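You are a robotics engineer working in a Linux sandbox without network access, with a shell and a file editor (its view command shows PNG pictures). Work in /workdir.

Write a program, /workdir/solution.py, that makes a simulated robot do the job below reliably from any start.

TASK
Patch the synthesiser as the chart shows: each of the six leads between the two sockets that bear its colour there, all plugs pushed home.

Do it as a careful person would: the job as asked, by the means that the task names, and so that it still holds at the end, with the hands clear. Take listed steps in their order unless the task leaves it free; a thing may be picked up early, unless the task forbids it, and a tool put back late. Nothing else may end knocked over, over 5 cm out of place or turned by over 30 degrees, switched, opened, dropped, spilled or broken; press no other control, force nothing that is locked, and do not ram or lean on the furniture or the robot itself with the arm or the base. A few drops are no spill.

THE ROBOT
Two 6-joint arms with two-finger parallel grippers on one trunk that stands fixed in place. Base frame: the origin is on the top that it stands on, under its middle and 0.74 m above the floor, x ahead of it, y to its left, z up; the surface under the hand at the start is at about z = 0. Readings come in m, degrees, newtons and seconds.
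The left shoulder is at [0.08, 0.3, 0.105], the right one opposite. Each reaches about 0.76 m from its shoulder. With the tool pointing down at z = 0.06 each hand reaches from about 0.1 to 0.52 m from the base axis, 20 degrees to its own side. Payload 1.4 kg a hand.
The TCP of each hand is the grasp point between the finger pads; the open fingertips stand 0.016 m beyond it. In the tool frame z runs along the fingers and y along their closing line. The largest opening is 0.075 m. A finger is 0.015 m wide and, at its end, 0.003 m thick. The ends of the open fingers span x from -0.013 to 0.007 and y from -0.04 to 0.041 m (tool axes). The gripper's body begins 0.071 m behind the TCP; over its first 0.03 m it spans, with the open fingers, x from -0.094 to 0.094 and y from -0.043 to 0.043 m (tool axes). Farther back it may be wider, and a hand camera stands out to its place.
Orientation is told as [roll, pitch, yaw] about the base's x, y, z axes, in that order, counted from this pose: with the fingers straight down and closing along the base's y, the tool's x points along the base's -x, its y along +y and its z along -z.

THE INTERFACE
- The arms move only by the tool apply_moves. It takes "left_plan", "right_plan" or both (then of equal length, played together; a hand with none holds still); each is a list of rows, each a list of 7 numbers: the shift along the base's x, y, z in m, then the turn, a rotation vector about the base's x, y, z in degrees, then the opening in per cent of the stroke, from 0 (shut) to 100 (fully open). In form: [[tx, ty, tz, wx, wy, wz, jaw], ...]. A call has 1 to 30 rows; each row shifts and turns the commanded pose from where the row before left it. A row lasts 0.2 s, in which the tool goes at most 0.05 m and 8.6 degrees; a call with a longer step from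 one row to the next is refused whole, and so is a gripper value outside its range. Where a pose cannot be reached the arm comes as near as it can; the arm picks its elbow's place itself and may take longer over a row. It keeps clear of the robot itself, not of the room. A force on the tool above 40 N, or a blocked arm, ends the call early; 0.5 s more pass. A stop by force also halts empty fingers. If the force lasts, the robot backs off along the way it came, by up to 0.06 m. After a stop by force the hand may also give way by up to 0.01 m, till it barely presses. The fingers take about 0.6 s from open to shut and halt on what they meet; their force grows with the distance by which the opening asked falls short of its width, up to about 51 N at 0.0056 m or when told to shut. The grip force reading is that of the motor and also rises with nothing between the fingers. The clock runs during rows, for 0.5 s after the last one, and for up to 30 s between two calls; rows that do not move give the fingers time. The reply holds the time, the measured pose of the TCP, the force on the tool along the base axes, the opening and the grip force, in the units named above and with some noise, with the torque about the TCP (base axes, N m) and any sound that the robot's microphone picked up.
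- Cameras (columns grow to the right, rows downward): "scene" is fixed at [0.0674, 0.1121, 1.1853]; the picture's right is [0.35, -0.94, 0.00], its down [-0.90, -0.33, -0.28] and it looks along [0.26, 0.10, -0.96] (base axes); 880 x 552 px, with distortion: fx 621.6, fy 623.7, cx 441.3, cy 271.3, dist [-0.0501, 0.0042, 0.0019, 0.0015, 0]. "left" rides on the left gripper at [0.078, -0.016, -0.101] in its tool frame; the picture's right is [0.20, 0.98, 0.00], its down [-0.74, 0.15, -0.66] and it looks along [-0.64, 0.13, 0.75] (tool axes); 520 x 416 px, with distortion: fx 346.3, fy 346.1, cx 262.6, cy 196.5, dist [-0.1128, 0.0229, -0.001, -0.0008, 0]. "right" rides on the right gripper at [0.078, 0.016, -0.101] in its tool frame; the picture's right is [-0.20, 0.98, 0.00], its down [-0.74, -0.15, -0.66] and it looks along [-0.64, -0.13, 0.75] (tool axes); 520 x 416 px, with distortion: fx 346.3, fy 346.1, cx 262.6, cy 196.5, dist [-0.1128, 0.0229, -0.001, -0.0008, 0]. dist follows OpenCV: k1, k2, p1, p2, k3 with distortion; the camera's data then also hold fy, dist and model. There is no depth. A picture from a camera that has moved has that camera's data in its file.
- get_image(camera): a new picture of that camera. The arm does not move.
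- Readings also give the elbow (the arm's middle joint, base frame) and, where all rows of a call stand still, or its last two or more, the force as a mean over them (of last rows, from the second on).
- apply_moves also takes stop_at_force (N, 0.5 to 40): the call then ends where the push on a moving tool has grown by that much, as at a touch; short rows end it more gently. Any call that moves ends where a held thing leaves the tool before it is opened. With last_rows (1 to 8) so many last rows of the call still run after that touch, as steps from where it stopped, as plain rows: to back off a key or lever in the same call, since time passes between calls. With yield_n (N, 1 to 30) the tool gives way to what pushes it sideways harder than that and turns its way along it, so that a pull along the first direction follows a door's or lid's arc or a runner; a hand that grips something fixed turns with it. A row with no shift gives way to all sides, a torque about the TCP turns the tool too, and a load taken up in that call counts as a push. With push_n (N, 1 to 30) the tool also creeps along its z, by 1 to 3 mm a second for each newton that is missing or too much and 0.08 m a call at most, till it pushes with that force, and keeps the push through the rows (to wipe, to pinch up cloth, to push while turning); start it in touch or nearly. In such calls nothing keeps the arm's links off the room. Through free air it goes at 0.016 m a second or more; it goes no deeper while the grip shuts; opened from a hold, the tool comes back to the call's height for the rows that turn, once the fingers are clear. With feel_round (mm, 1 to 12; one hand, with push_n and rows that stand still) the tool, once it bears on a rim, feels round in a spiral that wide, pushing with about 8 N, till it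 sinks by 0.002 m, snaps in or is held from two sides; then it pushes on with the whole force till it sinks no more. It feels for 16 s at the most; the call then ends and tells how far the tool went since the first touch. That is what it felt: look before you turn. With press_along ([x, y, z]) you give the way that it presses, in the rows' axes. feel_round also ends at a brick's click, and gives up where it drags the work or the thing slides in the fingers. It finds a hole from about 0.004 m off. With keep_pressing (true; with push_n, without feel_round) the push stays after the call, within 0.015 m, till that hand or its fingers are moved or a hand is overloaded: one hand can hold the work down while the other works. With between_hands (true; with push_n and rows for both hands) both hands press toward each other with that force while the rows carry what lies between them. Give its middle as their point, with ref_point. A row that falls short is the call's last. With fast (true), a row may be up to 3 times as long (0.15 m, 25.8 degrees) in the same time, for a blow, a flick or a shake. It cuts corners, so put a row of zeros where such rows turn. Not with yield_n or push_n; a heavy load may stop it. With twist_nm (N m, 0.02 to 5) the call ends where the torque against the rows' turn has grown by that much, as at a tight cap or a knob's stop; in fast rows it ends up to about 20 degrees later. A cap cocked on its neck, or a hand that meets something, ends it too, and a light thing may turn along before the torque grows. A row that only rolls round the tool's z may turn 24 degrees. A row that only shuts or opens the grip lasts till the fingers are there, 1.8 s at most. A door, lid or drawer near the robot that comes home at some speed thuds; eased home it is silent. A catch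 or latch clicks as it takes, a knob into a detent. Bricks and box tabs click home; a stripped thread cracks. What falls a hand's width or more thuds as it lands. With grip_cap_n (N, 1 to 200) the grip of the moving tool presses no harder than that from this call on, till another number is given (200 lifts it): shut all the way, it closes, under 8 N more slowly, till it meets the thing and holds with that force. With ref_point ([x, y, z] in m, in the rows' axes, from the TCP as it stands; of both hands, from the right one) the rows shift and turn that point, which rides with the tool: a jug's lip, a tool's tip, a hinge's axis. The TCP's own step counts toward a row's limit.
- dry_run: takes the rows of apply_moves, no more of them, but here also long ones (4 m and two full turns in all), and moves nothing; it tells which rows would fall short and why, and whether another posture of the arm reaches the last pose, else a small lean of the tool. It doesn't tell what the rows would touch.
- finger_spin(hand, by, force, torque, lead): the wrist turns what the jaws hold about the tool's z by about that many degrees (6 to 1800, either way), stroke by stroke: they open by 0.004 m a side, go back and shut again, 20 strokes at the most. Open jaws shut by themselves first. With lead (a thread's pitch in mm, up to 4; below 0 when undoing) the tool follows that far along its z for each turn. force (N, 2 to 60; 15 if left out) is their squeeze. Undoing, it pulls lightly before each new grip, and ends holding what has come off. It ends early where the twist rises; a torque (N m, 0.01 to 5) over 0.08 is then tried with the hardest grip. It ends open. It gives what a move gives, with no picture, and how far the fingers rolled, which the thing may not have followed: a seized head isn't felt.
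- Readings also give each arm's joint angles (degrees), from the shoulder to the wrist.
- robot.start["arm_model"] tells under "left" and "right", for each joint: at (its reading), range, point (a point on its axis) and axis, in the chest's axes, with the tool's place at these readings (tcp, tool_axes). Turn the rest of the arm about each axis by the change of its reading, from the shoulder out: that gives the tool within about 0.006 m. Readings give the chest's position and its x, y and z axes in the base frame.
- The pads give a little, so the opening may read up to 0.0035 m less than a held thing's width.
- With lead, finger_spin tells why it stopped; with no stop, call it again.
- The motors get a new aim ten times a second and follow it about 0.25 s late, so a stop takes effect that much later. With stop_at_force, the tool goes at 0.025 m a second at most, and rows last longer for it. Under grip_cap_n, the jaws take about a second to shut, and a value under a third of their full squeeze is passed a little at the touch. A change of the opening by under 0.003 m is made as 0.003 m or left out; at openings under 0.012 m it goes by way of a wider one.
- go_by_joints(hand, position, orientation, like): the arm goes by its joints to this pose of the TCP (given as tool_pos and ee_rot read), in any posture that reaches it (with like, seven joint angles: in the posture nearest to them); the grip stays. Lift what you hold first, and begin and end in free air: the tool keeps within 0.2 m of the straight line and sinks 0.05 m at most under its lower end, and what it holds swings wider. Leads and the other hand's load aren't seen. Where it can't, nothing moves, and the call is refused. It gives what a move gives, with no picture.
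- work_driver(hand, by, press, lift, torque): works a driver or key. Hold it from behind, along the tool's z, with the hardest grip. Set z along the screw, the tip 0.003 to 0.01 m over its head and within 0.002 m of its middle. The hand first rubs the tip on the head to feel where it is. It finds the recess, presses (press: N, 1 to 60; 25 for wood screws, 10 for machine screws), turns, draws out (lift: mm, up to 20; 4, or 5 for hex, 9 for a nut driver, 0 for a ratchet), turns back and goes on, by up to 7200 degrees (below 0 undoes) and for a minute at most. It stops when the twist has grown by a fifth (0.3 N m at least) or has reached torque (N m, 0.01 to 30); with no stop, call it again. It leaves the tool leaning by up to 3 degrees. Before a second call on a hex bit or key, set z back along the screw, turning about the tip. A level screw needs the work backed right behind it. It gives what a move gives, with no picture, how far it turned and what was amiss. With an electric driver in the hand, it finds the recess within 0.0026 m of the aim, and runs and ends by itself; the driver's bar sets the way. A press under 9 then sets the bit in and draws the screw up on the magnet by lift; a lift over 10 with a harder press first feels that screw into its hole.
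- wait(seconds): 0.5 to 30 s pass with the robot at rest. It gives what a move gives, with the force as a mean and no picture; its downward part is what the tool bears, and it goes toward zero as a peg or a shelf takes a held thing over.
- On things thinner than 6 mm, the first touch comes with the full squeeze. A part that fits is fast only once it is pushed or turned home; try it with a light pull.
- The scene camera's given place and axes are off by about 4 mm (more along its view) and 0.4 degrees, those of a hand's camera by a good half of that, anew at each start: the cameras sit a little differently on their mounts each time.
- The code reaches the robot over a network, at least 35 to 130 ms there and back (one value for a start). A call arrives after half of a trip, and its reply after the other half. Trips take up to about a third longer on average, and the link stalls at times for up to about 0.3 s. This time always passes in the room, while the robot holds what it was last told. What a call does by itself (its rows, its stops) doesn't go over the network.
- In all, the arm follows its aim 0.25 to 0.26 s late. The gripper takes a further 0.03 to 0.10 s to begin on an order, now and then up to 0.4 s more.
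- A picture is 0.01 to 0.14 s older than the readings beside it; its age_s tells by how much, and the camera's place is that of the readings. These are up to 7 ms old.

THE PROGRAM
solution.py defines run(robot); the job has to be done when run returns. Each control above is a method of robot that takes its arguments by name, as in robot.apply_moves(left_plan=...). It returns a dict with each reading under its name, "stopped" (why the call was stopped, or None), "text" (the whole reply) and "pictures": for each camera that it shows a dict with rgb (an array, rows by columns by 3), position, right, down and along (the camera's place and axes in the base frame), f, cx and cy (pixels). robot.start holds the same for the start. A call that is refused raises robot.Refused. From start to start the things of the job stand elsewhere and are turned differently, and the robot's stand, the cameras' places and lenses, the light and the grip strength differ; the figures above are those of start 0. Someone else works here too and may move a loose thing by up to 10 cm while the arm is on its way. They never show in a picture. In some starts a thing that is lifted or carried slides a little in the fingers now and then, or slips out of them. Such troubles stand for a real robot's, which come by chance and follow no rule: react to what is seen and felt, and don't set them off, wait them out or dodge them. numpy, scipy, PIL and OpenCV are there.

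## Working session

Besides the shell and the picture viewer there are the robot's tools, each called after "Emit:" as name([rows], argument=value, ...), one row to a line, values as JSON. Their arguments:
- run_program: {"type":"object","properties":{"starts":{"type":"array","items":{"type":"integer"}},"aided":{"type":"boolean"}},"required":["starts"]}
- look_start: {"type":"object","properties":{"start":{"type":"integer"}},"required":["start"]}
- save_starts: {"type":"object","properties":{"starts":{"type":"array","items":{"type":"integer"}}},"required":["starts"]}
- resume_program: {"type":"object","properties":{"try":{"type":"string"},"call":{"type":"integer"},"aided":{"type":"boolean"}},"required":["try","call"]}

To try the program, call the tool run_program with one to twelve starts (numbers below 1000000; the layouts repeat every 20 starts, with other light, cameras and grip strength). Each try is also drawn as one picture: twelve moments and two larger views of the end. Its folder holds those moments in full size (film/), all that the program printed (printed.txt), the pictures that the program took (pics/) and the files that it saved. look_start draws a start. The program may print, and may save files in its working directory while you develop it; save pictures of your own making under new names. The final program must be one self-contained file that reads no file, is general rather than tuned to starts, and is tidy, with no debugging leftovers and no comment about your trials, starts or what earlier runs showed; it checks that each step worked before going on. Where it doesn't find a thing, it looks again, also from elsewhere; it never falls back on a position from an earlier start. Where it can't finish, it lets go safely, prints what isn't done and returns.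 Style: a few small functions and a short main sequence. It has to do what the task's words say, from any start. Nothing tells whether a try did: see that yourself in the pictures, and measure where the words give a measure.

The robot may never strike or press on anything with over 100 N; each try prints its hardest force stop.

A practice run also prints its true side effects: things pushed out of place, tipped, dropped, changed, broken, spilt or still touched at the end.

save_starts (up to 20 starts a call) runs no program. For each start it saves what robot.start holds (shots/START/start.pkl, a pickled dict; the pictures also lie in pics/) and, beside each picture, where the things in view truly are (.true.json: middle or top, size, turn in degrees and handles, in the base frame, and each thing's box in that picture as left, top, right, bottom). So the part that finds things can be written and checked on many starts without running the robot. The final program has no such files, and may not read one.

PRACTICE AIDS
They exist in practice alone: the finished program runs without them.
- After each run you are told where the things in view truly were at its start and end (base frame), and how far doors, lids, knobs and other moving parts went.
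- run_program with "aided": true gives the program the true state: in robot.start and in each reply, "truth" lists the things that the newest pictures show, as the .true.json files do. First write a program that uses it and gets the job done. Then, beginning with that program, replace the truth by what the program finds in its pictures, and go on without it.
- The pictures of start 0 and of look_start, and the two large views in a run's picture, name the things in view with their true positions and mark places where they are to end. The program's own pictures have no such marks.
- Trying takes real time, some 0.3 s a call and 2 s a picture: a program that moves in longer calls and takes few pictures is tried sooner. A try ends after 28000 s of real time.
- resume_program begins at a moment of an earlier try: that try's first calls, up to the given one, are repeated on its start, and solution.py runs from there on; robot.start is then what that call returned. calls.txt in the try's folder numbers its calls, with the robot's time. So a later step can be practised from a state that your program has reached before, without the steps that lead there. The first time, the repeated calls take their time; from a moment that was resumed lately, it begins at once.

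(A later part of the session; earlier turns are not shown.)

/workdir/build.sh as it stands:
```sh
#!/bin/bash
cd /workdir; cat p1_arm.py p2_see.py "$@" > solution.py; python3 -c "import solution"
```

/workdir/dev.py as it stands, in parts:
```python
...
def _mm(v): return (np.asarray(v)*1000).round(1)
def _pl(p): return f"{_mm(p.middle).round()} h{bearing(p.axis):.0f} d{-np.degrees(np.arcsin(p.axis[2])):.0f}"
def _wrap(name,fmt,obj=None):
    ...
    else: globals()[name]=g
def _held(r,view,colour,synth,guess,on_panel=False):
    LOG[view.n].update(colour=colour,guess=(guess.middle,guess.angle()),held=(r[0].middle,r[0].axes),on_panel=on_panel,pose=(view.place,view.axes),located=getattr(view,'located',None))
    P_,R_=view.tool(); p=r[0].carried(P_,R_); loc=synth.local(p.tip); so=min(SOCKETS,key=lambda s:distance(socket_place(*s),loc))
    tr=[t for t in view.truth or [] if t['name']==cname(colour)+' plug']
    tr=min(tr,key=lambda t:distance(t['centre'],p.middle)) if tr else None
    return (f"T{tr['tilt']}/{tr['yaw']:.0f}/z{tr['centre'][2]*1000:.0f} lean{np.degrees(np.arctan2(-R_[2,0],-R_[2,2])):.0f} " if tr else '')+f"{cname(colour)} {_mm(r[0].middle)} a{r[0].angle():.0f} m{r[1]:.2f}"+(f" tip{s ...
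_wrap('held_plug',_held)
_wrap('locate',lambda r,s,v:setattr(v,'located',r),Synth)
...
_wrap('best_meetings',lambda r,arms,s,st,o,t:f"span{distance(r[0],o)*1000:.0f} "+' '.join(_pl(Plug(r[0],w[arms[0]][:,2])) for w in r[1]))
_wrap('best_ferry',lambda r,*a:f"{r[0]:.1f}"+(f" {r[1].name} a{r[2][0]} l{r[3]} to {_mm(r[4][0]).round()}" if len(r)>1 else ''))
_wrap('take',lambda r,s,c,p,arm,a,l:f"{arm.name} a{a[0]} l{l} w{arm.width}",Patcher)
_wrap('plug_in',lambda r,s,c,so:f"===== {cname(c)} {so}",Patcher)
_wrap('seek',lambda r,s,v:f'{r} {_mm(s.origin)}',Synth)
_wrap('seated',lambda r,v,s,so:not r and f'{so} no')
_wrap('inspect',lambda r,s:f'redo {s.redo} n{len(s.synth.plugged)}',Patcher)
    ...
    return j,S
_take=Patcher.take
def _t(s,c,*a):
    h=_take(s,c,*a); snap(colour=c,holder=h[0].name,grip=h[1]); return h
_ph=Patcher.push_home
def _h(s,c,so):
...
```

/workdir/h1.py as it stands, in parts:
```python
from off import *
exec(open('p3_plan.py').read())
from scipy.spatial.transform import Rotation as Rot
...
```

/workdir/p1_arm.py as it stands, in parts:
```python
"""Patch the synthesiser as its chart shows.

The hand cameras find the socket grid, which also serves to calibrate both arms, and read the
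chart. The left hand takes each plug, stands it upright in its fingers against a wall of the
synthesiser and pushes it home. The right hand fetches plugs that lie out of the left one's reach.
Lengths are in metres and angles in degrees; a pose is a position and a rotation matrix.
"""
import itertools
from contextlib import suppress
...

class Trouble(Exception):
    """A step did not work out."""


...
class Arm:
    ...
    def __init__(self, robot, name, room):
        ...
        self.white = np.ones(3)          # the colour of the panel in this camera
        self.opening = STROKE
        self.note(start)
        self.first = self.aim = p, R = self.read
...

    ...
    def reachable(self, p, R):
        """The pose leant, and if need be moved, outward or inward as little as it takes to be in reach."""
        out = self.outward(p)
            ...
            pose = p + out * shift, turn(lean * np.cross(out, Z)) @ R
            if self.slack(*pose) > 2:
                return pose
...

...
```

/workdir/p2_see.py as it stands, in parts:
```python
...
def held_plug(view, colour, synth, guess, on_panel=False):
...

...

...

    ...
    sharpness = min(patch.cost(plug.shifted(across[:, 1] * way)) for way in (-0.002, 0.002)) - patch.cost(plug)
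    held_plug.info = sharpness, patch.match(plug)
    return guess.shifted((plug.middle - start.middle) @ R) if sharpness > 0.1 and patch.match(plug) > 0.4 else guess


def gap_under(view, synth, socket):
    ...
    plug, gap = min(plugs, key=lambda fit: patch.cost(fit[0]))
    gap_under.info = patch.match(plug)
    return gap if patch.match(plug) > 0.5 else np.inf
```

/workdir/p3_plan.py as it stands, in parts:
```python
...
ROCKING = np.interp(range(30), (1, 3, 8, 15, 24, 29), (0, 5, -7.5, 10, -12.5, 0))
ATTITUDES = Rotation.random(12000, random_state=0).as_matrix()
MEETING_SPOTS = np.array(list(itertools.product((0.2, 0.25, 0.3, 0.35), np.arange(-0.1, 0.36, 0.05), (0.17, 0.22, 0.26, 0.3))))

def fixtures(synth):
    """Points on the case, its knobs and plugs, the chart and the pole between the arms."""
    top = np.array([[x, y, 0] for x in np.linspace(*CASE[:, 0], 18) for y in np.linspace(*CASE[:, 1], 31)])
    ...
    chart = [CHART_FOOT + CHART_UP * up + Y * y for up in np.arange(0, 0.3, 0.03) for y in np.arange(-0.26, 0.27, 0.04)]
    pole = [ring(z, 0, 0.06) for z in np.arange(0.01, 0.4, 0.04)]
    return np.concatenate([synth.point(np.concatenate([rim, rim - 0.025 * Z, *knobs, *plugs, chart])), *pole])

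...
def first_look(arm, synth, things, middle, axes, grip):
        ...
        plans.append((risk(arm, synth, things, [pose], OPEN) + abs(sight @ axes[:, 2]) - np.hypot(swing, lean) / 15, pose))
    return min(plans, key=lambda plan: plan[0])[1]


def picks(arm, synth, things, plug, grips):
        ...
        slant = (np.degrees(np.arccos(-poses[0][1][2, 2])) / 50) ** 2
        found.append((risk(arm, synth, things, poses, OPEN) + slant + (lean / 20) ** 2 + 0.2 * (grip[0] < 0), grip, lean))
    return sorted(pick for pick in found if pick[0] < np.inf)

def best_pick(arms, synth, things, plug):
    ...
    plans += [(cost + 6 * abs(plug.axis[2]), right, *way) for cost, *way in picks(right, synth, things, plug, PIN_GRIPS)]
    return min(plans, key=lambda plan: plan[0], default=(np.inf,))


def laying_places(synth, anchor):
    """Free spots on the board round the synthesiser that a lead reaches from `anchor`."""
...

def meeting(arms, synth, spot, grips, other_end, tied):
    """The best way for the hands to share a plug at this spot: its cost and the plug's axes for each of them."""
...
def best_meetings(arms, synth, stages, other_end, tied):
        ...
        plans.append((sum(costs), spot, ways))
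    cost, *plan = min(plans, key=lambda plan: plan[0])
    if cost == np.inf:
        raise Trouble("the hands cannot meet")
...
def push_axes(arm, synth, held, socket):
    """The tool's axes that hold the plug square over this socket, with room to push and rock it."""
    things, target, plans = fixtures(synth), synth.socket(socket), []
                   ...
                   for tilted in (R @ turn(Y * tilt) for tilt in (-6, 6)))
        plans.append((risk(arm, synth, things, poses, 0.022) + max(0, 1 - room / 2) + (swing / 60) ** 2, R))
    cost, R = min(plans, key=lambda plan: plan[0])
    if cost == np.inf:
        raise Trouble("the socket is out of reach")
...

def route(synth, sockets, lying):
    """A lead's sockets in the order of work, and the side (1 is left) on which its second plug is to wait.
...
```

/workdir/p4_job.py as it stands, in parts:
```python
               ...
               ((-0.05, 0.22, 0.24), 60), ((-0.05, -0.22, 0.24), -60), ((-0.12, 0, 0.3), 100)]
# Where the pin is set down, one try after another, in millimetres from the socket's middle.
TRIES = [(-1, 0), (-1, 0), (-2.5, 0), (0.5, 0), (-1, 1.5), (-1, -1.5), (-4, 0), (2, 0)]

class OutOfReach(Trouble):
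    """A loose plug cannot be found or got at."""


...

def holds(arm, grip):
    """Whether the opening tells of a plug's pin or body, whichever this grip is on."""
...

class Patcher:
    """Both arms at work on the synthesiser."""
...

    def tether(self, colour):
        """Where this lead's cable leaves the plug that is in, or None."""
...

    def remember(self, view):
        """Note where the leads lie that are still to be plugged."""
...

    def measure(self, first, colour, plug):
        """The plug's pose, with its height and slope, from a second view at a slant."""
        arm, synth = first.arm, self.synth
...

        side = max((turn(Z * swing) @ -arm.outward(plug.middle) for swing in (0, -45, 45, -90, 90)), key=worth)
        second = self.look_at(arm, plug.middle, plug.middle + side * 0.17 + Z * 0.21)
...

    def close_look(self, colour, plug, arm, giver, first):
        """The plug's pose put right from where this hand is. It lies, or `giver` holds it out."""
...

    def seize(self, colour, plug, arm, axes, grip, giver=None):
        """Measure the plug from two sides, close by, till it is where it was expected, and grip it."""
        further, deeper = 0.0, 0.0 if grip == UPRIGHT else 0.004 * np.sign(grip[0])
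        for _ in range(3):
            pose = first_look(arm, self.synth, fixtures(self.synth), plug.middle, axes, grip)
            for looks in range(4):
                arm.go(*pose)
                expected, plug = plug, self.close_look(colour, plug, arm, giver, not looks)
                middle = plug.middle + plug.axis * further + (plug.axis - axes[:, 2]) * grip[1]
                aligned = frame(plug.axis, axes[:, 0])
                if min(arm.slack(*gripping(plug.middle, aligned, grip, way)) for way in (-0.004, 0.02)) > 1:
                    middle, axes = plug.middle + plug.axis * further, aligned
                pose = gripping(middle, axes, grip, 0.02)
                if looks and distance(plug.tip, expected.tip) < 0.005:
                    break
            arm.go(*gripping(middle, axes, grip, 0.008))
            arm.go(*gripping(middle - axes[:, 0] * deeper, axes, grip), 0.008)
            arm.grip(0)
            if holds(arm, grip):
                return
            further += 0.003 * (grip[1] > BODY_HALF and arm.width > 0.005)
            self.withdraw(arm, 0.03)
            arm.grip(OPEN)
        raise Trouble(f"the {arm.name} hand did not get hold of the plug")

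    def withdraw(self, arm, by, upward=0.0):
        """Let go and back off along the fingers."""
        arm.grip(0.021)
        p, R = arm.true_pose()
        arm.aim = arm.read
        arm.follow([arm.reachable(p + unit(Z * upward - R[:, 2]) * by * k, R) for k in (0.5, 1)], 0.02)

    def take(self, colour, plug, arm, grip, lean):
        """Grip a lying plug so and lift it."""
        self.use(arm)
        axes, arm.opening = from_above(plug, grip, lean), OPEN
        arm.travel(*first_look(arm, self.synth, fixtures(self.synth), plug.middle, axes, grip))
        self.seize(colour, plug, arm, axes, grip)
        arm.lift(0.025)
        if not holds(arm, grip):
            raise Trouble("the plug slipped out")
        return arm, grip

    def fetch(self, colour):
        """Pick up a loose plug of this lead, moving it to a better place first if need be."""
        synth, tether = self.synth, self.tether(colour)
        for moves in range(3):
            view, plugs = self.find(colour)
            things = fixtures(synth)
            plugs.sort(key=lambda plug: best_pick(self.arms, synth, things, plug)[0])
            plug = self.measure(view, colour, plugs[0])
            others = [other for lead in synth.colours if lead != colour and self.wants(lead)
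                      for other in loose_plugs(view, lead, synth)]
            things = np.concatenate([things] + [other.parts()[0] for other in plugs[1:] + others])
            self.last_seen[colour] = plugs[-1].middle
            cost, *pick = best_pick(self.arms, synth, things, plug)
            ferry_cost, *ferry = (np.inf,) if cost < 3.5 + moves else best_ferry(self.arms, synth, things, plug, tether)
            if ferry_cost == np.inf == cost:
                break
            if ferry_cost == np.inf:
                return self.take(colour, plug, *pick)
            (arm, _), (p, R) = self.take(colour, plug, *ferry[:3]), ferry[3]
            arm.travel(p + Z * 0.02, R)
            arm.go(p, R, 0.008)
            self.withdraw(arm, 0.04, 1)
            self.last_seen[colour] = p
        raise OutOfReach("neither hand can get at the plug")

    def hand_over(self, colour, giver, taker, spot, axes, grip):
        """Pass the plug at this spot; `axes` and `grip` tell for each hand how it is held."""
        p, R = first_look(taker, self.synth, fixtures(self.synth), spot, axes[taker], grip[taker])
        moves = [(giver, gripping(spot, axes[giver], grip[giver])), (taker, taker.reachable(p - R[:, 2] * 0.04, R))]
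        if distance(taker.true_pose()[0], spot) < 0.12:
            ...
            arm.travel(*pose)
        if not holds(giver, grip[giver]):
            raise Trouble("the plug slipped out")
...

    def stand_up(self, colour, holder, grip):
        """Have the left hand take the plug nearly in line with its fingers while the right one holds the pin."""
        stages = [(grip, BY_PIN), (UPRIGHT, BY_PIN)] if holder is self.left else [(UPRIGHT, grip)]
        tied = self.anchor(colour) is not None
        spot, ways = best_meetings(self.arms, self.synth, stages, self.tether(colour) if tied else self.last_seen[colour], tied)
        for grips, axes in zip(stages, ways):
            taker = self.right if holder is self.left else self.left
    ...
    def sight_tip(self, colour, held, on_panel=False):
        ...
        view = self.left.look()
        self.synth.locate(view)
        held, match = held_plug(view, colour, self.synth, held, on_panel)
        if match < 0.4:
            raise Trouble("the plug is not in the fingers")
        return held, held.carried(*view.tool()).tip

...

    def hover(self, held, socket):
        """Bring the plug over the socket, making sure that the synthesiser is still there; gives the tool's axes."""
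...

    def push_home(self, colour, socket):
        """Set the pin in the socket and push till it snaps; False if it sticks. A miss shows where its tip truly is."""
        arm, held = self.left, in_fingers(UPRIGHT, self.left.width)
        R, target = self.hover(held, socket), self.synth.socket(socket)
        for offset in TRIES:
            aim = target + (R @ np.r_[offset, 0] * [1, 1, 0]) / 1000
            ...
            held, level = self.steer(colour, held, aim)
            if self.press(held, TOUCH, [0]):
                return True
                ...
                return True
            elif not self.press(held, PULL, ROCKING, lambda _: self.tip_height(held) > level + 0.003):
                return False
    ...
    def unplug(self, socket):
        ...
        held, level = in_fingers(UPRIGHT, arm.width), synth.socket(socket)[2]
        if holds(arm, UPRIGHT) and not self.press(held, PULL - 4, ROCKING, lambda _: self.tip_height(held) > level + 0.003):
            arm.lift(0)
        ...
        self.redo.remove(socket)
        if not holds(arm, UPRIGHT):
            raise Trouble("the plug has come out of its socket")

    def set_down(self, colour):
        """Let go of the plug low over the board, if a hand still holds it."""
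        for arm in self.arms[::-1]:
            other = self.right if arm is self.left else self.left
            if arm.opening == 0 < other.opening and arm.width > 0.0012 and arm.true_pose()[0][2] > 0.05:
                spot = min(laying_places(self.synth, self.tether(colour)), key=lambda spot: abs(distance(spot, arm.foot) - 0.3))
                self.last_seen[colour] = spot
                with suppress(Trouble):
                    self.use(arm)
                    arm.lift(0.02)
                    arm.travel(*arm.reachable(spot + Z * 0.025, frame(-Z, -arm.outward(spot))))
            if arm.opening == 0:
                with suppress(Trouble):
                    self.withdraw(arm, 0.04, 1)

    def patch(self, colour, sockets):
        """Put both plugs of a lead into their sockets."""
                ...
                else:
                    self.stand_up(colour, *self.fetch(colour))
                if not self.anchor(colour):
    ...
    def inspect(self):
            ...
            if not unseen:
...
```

```bash
cd /workdir && python3 - <<'EOF'
def edit(f,pairs):
    s=open(f).read()
    for a,b in pairs:
        if isinstance(a,tuple):
            i=s.index(a[0]); j=s.index(a[1],i) if a[1] else len(s); s=s[:i]+b+s[j:]
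        else:
            assert s.count(a)==1,(f,a,s.count(a)); s=s.replace(a,b)
    open(f,'w').write(s)
edit('p1_arm.py',[
(('"""Patch the synth','import itertools'),'''"""Patch the synthesiser as its chart shows.

The hand cameras find the socket grid, which also serves to calibrate both arms, and read the
chart. Each plug is picked up as it lies. The right hand then holds it by its pin while the left
one takes it in line with its fingers, steers the pin into the socket by sight and rocks it home.
Lengths are in metres and angles in degrees; a pose is a position and a rotation matrix.
"""
'''),
('''

class Trouble(''','''
# Ways to bring a pose into reach as (shift outward, lean outward, swing), the least first.
EASINGS = sorted(itertools.product((0, 0.03, -0.03, 0.06, -0.06, 0.1), range(-40, 80, 2), (0, -8, 8, -16, 16, -30, 30)),
                 key=lambda easing: np.abs(easing) @ (2500, 1, 2))


class Trouble('''),
('''        self.opening = STROKE
''','''        self.opening, self.hold = STROKE, None
        self.misses = []                 # poses at which taking a plug has failed
'''),
(('        """The pose leant, and if','            if self.slack(*pose) > 2'),'''        """The pose, changed as little as it takes to be in reach."""
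        out = self.outward(p)
        for shift, lean, swing in EASINGS:
            pose = p + out * shift, turn(swing * Z) @ turn(lean * np.cross(out, Z)) @ R
'''),
])
edit('p2_see.py',[
("    held_plug.info = sharpness, patch.match(plug)\n",""),("    gap_under.info = patch.match(plug)\n",""),
("sharpness > 0.1 and","sharpness > 0.115 and"),
])
edit('p3_plan.py',[
('''ATTITUDES =''','''SEATING = (4, 0, -4, 0)
POSTS = ((0, 0, 0.06, 0.4), (0.06, 0.3, 0.07, 0.17), (0.06, -0.3, 0.07, 0.17))          # x, y, radius, height
LAYING_SPOTS = [(-0.13, y) for y in np.arange(-0.24, 0.25, 0.04)] + list(
    itertools.product((-0.08, -0.04, 0, 0.04), (-0.29, -0.25, -0.21, 0.21, 0.25, 0.29)))
ATTITUDES ='''),
('the chart and the pole between the arms.','the chart and the robot\'s own posts.'),
('''    pole = [ring(z, 0, 0.06) for z in np.arange(0.01, 0.4, 0.04)]
''','''    posts = [ring(z, 0, radius) + [x, y, 0] for x, y, radius, height in POSTS for z in np.arange(height, 0, -0.04)]
'''),
('chart])), *pole])','chart])), *posts])'),
('''        found.append((risk(arm, synth, things, poses, OPEN) + slant + (lean / 20) ** 2 + 0.2 * (grip[0] < 0), grip, lean))
''','''        missed = sum(max(0, 2 - np.linalg.norm(turn_vector(poses[0][1] @ R.T)) / 15)
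                     for p, R in arm.misses if distance(p, poses[0][0]) < 0.03)
        cost = risk(arm, synth, things, poses, OPEN) + slant + missed + (lean / 20) ** 2 + 0.2 * (grip[0] < 0)
        found.append((cost, grip, lean))
'''),
('''    return min(plans, key=lambda plan: plan[0], default=(np.inf,))


def laying_places''','''    return cheapest(plans)


def laying_places'''),
('def fixtures(synth):','''def cheapest(plans):
    """The best of these plans, each a tuple that begins with its cost."""
    return min(plans, key=lambda plan: plan[0], default=(np.inf, None))


def fixtures(synth):'''),
('''    return min(plans, key=lambda plan: plan[0])[1]
''','''    return cheapest(plans)[1]
'''),
('''    cost, *plan = min(plans, key=lambda plan: plan[0])
''','''    cost, *plan = cheapest(plans)
'''),
(('def laying_places','def meeting('),'''def laying_places(left, synth, other_end, tied, taken):
    """How a plug may lie for the left hand to take, its lead drawn out behind it, as (cost, plug)."""
    things, places = fixtures(synth), []
    for x, y in LAYING_SPOTS:
        spot = synth.point(np.array([x, y, 0])) * [1, 1, 0] + Z * (BOARD_Z + PLUG_HALF)
        span = distance(spot, other_end)
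        cost = 10 * abs(span - 0.2) + 100 * tied * max(0, span - TETHER) + sum(3 * (distance(spot, at) < 0.07) for at in taken)
        for swing in (0, -40, 40, -80, 80):
            plug = Plug(spot, heading(bearing(spot - other_end) + swing))
            places.append((cost + abs(swing) / 60 + cheapest(picks(left, synth, things, plug, BODY_GRIPS[2::3]))[0], plug))
    return [place for place in places if place[0] < np.inf]


def best_place(arm, synth, places, grip):
    """The pose at which a hand with this grip best lets go of a plug, and its cost."""
    things, dip, plans = fixtures(synth), max(0, 60 - abs(grip[0])), []
    for cost, place in places:
        plug = place.moved(Z * PIN_TIP * np.sin(np.radians(dip)), 0, dip)
        poses = [gripping(plug.middle, from_above(plug, grip), grip, back) for back in (0, HOVER)]
        plans.append((cost + min(risk(arm, synth, things, poses, OPEN), 20), poses[0]))
    return cheapest(plans)


def best_ferry(arms, synth, things, plug, places):
    """The best way to take a plug so as to move it to one of these places: (cost, arm, grip, lean)."""
    return cheapest((cost + best_place(arm, synth, places, grip)[0], arm, grip, lean)
                    for arm in arms for cost, grip, lean in picks(arm, synth, things, plug, CARRY_GRIPS)[:8])


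'''),
('with room to push and rock it."""','with room to push, rock and see it."""'),
('''        plans.append((risk(arm, synth, things, poses, 0.022) + max(0, 1 - room / 2) + (swing / 60) ** 2, R))
    cost, R = min(plans, key=lambda plan: plan[0])
''','''        sight = np.linspace(target, arm.camera_pose(*poses[1])[0], 20)[:13, :2]
        hidden = sum(max(0, 2 - np.linalg.norm(sight - synth.socket(other)[:2], axis=1).min() / 0.01) for other in synth.plugged)
        plans.append((risk(arm, synth, things, poses, 0.022) + max(0, 1 - room / 2) + hidden + (swing / 60) ** 2, R))
    cost, R = cheapest(plans)
'''),
('def route(','''def work_order(leads):
    """The leads' colours from the far rows to the near ones, so that plugs do not hide empty sockets."""
    def hidden(order):
        return sum((column, row + 1) in leads[earlier]
                   for earlier, later in itertools.combinations(order, 2) for column, row in leads[later])

    return min(itertools.permutations(sorted(leads, key=lambda colour: sum(row for _, row in leads[colour]))), key=hidden)


def route('''),
])
edit('p4_job.py',[
(('# Where the pin is set down','\n\nclass OutOf'),'''# Where the pin is set down, one try after another, in millimetres from the socket's middle along the tool's x and y.
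TRIES = [(1.5, 0), (0.5, 0), (2.5, 0), (-1, 0), (0.5, 1.5), (0.5, -1.5), (4, 0), (-2.5, 0)]
'''),
(('def holds(','class Patcher'),'''def holds(arm):
    """Whether the opening tells of a plug's pin or body, whichever the hand has gripped."""
    least, most = (0.0012, 0.005) if arm.hold and arm.hold[1] > BODY_HALF else (0.009, 0.017)
    return arm.opening == 0 and least < arm.width < most


'''),
(('    def tether(','    def remember('),'''    def other_end(self, colour):
        """Where this lead leaves its other plug, and whether that one is in a socket."""
        anchor = self.anchor(colour)
        return (self.synth.socket(anchor) + Z * 0.04, True) if anchor else (self.last_seen.get(colour), False)

    def search_spots(self, colour):
        """Where to look for a lead's loose plugs, the likeliest place first."""
        synth, hint, (other_end, tied) = self.synth, self.last_seen.get(colour), self.other_end(colour)
        spots = [np.array([0.43, -0.2, 0]), np.array([0.43, -0.42, 0])]
        spots += [synth.point(np.array([x, y, -PANEL_Z])) for x, y in
                  ((-0.05, 0.27), (-0.08, -0.25), (-0.1, 0), (0.05, 0), (0.08, -0.25), (0.08, 0.27))]
        spots += [np.array([0.25, -0.3, 0]), np.array([0.58, -0.3, 0])]
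        spots = [spot for spot in spots if not tied or distance(spot, other_end) < 0.3]
        return spots if hint is None else [hint] + sorted(spots, key=lambda spot: distance(spot, hint))

    def find(self, colour):
        """The loose plug of this lead that is best to take, and the other loose plugs round it."""
        synth = self.synth
        for way, spot in itertools.product((1, -1), self.search_spots(colour)):
            arm = self.left if distance(spot[:2], self.left.foot[:2]) < 0.5 and spot[1] > -0.15 else self.right
            roll = 100 * way * np.sign(arm.joints(*arm.true_pose())[5])
            view = self.look_at(arm, spot, spot * [1, 1, 0] + Z * 0.35, roll)
            seen = {lead: loose_plugs(view, lead, synth) for lead in synth.colours if self.wants(lead)}
            for lead, plugs in seen.items():
                if plugs and not self.anchor(lead):
                    self.last_seen.setdefault(lead, np.mean([plug.middle for plug in plugs], axis=0))
            around = {plug: [other for plugs in seen.values() for other in plugs if other is not plug] for plug in seen[colour]}
            for guess in sorted(around, key=lambda plug: best_pick(self.arms, synth, fixtures(synth, around[plug]), plug)[0]):
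                plug = self.measure(view, colour, guess)
                if plug:
                    twins = [twin for twin in seen[colour] if twin is not guess and not self.anchor(colour)]
                    self.last_seen[colour] = (twins + [plug])[0].middle
                    return plug, around[guess]
        raise OutOfReach("no loose plug of this lead was found")

'''),
(('    def remember(','    def measure('),''),
('''"""The plug's pose, with its height and slope, from a second view at a slant."""''','''"""The plug's pose, with its height and slope, from a further view at a slant; None if no two views agree."""'''),
(('        side = max((turn(Z * swing)','    def close_look'),'''        sides = [turn(Z * swing) @ -arm.outward(plug.middle) for swing in (0, -45, 45, -90, 90)]
        for side in sorted(sides, key=worth, reverse=True)[:3]:
            second = self.look_at(arm, plug.middle, plug.middle + side * 0.17 + Z * 0.21)
            anew = [other for other in loose_plugs(second, colour, synth) if distance(other.middle, plug.middle) < 0.028]
            better, match = max((fit_loose_plug([first, second], colour, synth, guess) for guess in [plug] + anew),
                                key=lambda fit: fit[1])
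            if match > 0.5:
                return better
            if anew:
                first, plug = second, anew[0]
        return None

'''),
(('    def seize(','    def withdraw('),'''    def seize(self, colour, plug, arm, axes, grip, giver=None):
        """Measure the plug from two sides, close by, till it is where it was expected, and grip it."""
        synth, things, planned = self.synth, fixtures(self.synth), plug
        further, deeper = 0.0, 0.0 if grip == UPRIGHT else 0.004 * np.sign(grip[0])
        for _ in range(3):
            pose = first_look(arm, synth, things, plug.middle, axes, grip)
            for looks in range(4):
                arm.go(*pose)
                expected, plug = plug, self.close_look(colour, plug, arm, giver, not looks)
                middle = plug.middle + plug.axis * further + (plug.axis - axes[:, 2]) * grip[1]
                aligned = frame(plug.axis, axes[:, 0])
                poses = [gripping(plug.middle, aligned, grip, way) for way in (-0.004, 0.02)]
                if all(arm.slack(*pose) > 1 and clearance(synth, things, *pose, OPEN) > 0 for pose in poses):
                    middle, axes = plug.middle + plug.axis * further, aligned
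                strayed = not giver and distance(plug.axis, planned.axis) > 0.7
                if strayed or clearance(synth, things, *gripping(middle, axes, grip), OPEN) < 0:
                    raise Trouble("the plug does not lie as it seemed to")
                pose = gripping(middle, axes, grip, 0.02)
                if looks and distance(plug.tip, expected.tip) < 0.005:
                    break
            arm.go(*gripping(middle, axes, grip, 0.008))
            arm.go(*gripping(middle - axes[:, 0] * deeper, axes, grip), 0.008)
            arm.hold = grip
            arm.grip(0)
            if holds(arm):
                return
            further += 0.003 * (grip[1] > BODY_HALF and arm.width > 0.005)
            self.withdraw(arm, 0.03)
            arm.grip(OPEN)
        raise Trouble(f"the {arm.name} hand did not get hold of the plug")

'''),
(('    def take(','    def hand_over('),'''    def take(self, colour, plug, arm, grip, lean):
        """Grip a lying plug so and lift it; gives the arm."""
        self.use(arm)
        axes, arm.opening = from_above(plug, grip, lean), OPEN
        try:
            arm.travel(*first_look(arm, self.synth, fixtures(self.synth), plug.middle, axes, grip))
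            self.seize(colour, plug, arm, axes, grip)
        except Trouble:
            arm.misses.append(gripping(plug.middle, axes, grip))
            raise
        arm.lift(0.025)
        if not holds(arm):
            raise Trouble("the plug slipped out")
        return arm

    def places(self, colour):
        taken = [spot for lead, spot in self.last_seen.items() if lead != colour and self.wants(lead)]
        return laying_places(self.left, self.synth, *self.other_end(colour), taken)

    def lay(self, colour, arm):
        """Lay the plug in this hand on the board."""
        p, R = best_place(arm, self.synth, self.places(colour), arm.hold)[1]
        self.last_seen[colour] = p
        arm.travel(p + Z * 0.02, R)
        arm.go(*arm.reachable(p, R), 0.008)
        self.withdraw(arm, 0.04, 1)

    def spread(self, pair):
        """Part two plugs that lie side by side: set the fingertips on them, nearly shut, and open them."""
        cost, *pick = cheapest((cost, arm, *way) for arm in self.arms
                               for cost, *way in picks(arm, self.synth, fixtures(self.synth), pair, CARRY_GRIPS))
        if cost == np.inf:
            raise OutOfReach("neither hand can get at the plugs")
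        arm, grip, lean = pick
        self.use(arm)
        axes, arm.opening = from_above(pair, grip, lean), 0.008
        arm.travel(*gripping(pair.middle, axes, grip, 0.025))
        arm.go(*gripping(pair.middle, axes, grip), 0.008)
        arm.grip(0.05)
        arm.lift(0.03)

    def fetch(self, colour):
        """Pick up a loose plug of this lead, freeing it or moving it to a better place first; gives the arm."""
        synth = self.synth
        for moves in range(4):
            plug, others = self.find(colour)
            things, pair = fixtures(synth, others), crowd(plug, others)
            cost, *pick = best_pick(self.arms, synth, things, plug)
            if pair is plug or pair and cost > 3.5:
                self.spread(pair)
                continue
            ferry_cost, *ferry = (np.inf,) if cost < 3.5 + moves else best_ferry(self.arms, synth, things, plug, self.places(colour))
            if ferry_cost < 20:
                self.lay(colour, self.take(colour, plug, *ferry))
            elif cost < np.inf:
                return self.take(colour, plug, *pick)
            else:
                break
        raise OutOfReach("neither hand can get at the plug")

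'''),
('if not holds(giver, grip[giver]):','if not holds(giver):'),
('def stand_up(self, colour, holder, grip):','def stand_up(self, colour, holder):'),
(('        stages = [(grip, BY_PIN)','        for grips, axes in zip'),'''        stages = [(holder.hold, BY_PIN), (UPRIGHT, BY_PIN)] if holder is self.left else [(UPRIGHT, holder.hold)]
        spot, ways = best_meetings(self.arms, self.synth, stages, *self.other_end(colour))
'''),
('''        self.synth.locate(view)
        held, match = held_plug(view, colour, self.synth, held, on_panel)
        if match < 0.4:
            raise Trouble("the plug is not in the fingers")
''','''        if not holds(self.left):
            raise Trouble("the plug slipped out")
        self.synth.locate(view)
        held = held_plug(view, colour, self.synth, held, on_panel)
'''),
(('    def hover(','    def push_home('),'''    def hover(self, colour, socket):
        """Bring the plug over the socket, making sure that the synthesiser is still there.

        Gives the plug in the fingers and the tool's axes."""
        arm, synth, held = self.left, self.synth, in_fingers(UPRIGHT, self.left.width)
        for height in (0.08, 0.13, 0.16):
            R = push_axes(arm, synth, held, socket)
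            arm.travel(synth.socket(socket) + Z * 0.03 - R @ held.tip, R)
            view = arm.look()
            if synth.locate(view):
                return held_plug(view, colour, synth, held), R
            arm.travel(*arm.reachable(synth.socket(socket) + Z * height - R @ held.tip, R))
            synth.seek(arm.look())
        raise Trouble("the panel is not where it was")

'''),
(('        arm, held = self.left, in_fingers','        for offset in TRIES'),'''        held, R = self.hover(colour, socket)
        arm, target = self.left, self.synth.socket(socket)
'''),
(('            if self.press(held, TOUCH','            elif not self.press(held, PULL'),'''            home = self.press(held, TOUCH, [0])
            if not home and self.tip_height(held) > level - 0.0035:
                held = self.sight_tip(colour, held, on_panel=True)[0]
            elif home or self.press(held, PUSH, ROCKING):
                self.press(held, PUSH, SEATING, lambda _: False)          # it snaps a little short of its seat
                return True
'''),
('''        arm.grip(0)
        held, level''','''        arm.hold = UPRIGHT
        arm.grip(0)
        held, level'''),
('if holds(arm, UPRIGHT) and not','if holds(arm) and not'),('if not holds(arm, UPRIGHT):','if not holds(arm):'),
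(('    def set_down(','    def patch('),'''    def set_down(self, colour):
        """Leave both hands empty; a plug that one of them still holds is laid on the board."""
        for arm, other in (self.arms[::-1], self.arms):
            if holds(arm) and not holds(other):
                with suppress(Trouble):
                    self.use(arm)
                with suppress(Trouble):
                    arm.lift(0.02)
                    self.lay(colour, arm)
            if arm.opening == 0:
                with suppress(Trouble):
                    self.withdraw(arm, 0.04, 1)

'''),
('self.stand_up(colour, *self.fetch(colour))','self.stand_up(colour, self.fetch(colour))'),
('if not seated(view, synth, socket)}','if gap_under(view, synth, socket) > 0.0035}'),
(('            for colour, sockets in sorted(leads','            job.inspect()'),'''            for colour in work_order(leads):
                job.patch(colour, leads[colour])
'''),
])
edit('p3_plan.py',[
('''def fixtures(synth):
    """Points on the case, its knobs and plugs, the chart and the robot's own posts."""''','''def fixtures(synth, loose=()):
    """Points on the case, its knobs and plugs, the chart, the robot's own posts and these loose plugs."""'''),
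('''    return np.concatenate([synth.point(np.concatenate([rim, rim - 0.025 * Z, *knobs, *plugs, chart])), *posts])
''','''    return np.concatenate([synth.point(np.concatenate([rim, rim - 0.025 * Z, *knobs, *plugs, chart])), *posts,
                           *(part for plug in loose for part in plug.parts())])
'''),
('def laying_places(','''def crowd(plug, others):
    """The pair that this plug makes with its nearest neighbour, or None if it lies free."""
    if isinstance(plug, Pair):
        return plug
    gap, other = cheapest((distance(plug.middle, other.middle), other) for other in others)
    return Pair((plug.middle + other.middle) / 2, np.cross(Z, other.middle - plug.middle)) if gap < 0.03 else None


def laying_places('''),
])
edit('dev.py',[
(("def _held(","_wrap('held_plug'"),'''def _held(r,view,colour,synth,guess,on_panel=False):
    LOG[view.n].update(colour=colour,guess=(guess.middle,guess.angle()),held=(r.middle,r.axes),on_panel=on_panel,pose=(view.place,view.axes),located=getattr(view,'located',None))
    P_,R_=view.tool(); p=r.carried(P_,R_); loc=synth.local(p.tip); so=min(SOCKETS,key=lambda s:distance(socket_place(*s),loc))
    tr=[t for t in view.truth or [] if t['name']==cname(colour)+' plug' and distance(t['centre'],p.middle)<0.03]
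    return (f"T{tr[0]['tilt']}/z{tr[0]['centre'][2]*1000:.0f} " if tr else '')+f"{cname(colour)} {_mm(r.middle)} tip{so}{_mm(loc-socket_place(*so))} sw{(bearing(-R_[:,0])-bearing(p.tip-view.arm.foot)+180)%360-180:.0f}{'' if view.located else ' NOLOC'}"+(' PANEL' if on_panel else '')+(' BLIND' if r is guess else '')
'''),
("def _pl(p): return f\"","def _pl(p): return 'PAIR'*isinstance(p,Pair)+f\""),
(("_wrap('best_ferry'","_wrap('take'"),'''_wrap('best_ferry',lambda r,*a:f"{r[0]:.1f}"+(f" {r[1].name} a{r[2][0]} l{r[3]}" if r[1] else ''))
_wrap('lay',lambda r,s,c,a:f"{a.name} a{a.hold[0]} at {_mm(s.last_seen[c]).round()}",Patcher)
_wrap('spread',lambda r,s,p:_pl(p),Patcher)
_wrap('measure',lambda r,s,v,c,p:'ok '+_pl(r) if r else 'REJECT '+_pl(p),Patcher)
'''),
("_wrap('seated',lambda r,v,s,so:not r and f'{so} no')","_wrap('gap_under',lambda r,v,s,so:f'{so} {r*1000:.0f}')"),
(("_take=Patcher.take","_ph=Patcher"),""),
])
s=open('sum.py').read()
s=s.replace("        elif k=='unplug'","        elif k in('lay','spread'): line+=f' {k.upper()} {r}'\n        elif k=='measure' and 'REJECT' in r: line+=f' {w[2]}{r}'\n        elif k=='unplug'")
s=s.replace("""            elif 'PANEL' in r: line+=f"|({m[1][0]:.1f},{m[1][1]:.1f})"+(f"T{t.group(1)}" if t else '')
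            else: line+='.' if 'NOLOC' not in r else '?'""","""            elif 'PANEL' in r: line+='|b' if 'BLIND' in r else f"|({m[1][0]:.1f},{m[1][1]:.1f})"
            else: line+='?' if 'NOLOC' in r else 'b' if 'BLIND' in r else '.'""")
s=s.replace("""            else: line+=f" {'push'""","""            elif w[-1]=='False' and n==4 and float(w[4])>0: line+=f" s{float(w[-2].split('/')[0])-float(w[5][:-1]):.1f}"
            else: line+=f" {'push'""")
open('sum.py','w').write(s)
EOF
./build.sh p3_plan.py p4_job.py dev.py && python3 -c "
exec(open('solution.py').read())
L={'red':[(0,0),(1,0)],'yellow':[(0,1),(3,0)],'blue':[(1,1),(4,0)],'green':[(2,2),(4,1)],'purple':[(3,1),(5,1)],'orange':[(4,2),(5,0)]}
_print(work_order(L))"; python3 -m pyflakes solution.py 2>/dev/null | head; grep -h "fit_loose_plug" runs/044*/ev.txt | grep -o "m-\?[0-9.]*$" | sort | tr '\n' ' '; cat x8.py | head -30
```

```text
('red', 'yellow', 'blue', 'green', 'orange', 'purple')
m-0.00 m0.00 m0.31 m0.49 m0.54 m0.57 m0.60 m0.60 m0.65 m0.66 m0.66 m0.67 m0.67 m0.67 m0.67 m0.68 m0.68 m0.68 m0.69 m0.70 m0.70 m0.71 m0.72 m0.72 m0.72 m0.73 m0.73 m0.74 m0.74 m0.74 m0.75 m0.76 m0.76 m0.76 m0.76 m0.76 m0.77 m0.77 m0.77 m0.77 m0.78 m0.78 m0.79 m0.79 m0.80 m0.82 m0.82 m0.83 m0.83 m0.83 m0.83 m0.83 m0.83 m0.83 m0.84 m0.84 m0.84 m0.84 m0.84 m0.84 m0.85 m0.85 m0.85 m0.86 m0.86 m0.86 m0.87 m0.87 m0.87 m0.87 m0.87 m0.89 m0.89 m0.89 m0.89 m0.89 m0.89 m0.89 m0.90 m0.90 m0.90 m0.90 m0.91 m0.91 m0.91 m0.91 m0.92 
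def _exp(robot):
    job=Patcher(robot); a=job.left; a.opening=0.026
    D=_pk.load(open('/workdir/tmp/ab.pkl','rb'))
    a.travel(*D[0]); snd=a.send
    def flow(u,v):
        g=[cv2.GaussianBlur(w.rgb[20:140,250:500].mean(2),(0,0),1) for w in (u,v)]
        pt=v.at_height([375,80],0.1)
        return (np.array(cv2.phaseCorrelate(*g)[0])-(v.pixels(pt)-u.pixels(pt))).round(1)
    for swing,rest in ((8,0),(8,1),(8,2),(8,3),(8,5),(4,0),(4,2),(2,0)):
        a.go(*D[0]); robot.wait(seconds=0.5)
        a.send=lambda rows,**k: snd(rows+[np.zeros(6)]*rest,**k)
        a.aim=a.read; a.follow(between(a.true_pose(),D[1],0.02,swing)); a.send=snd
        u=a.look(); a.note(robot.wait(seconds=2)); v=a.look()
        _print(swing,rest,flow(u,v),LOG[-2]['pic']['age_s'],end='; ')
_run=_exp
```

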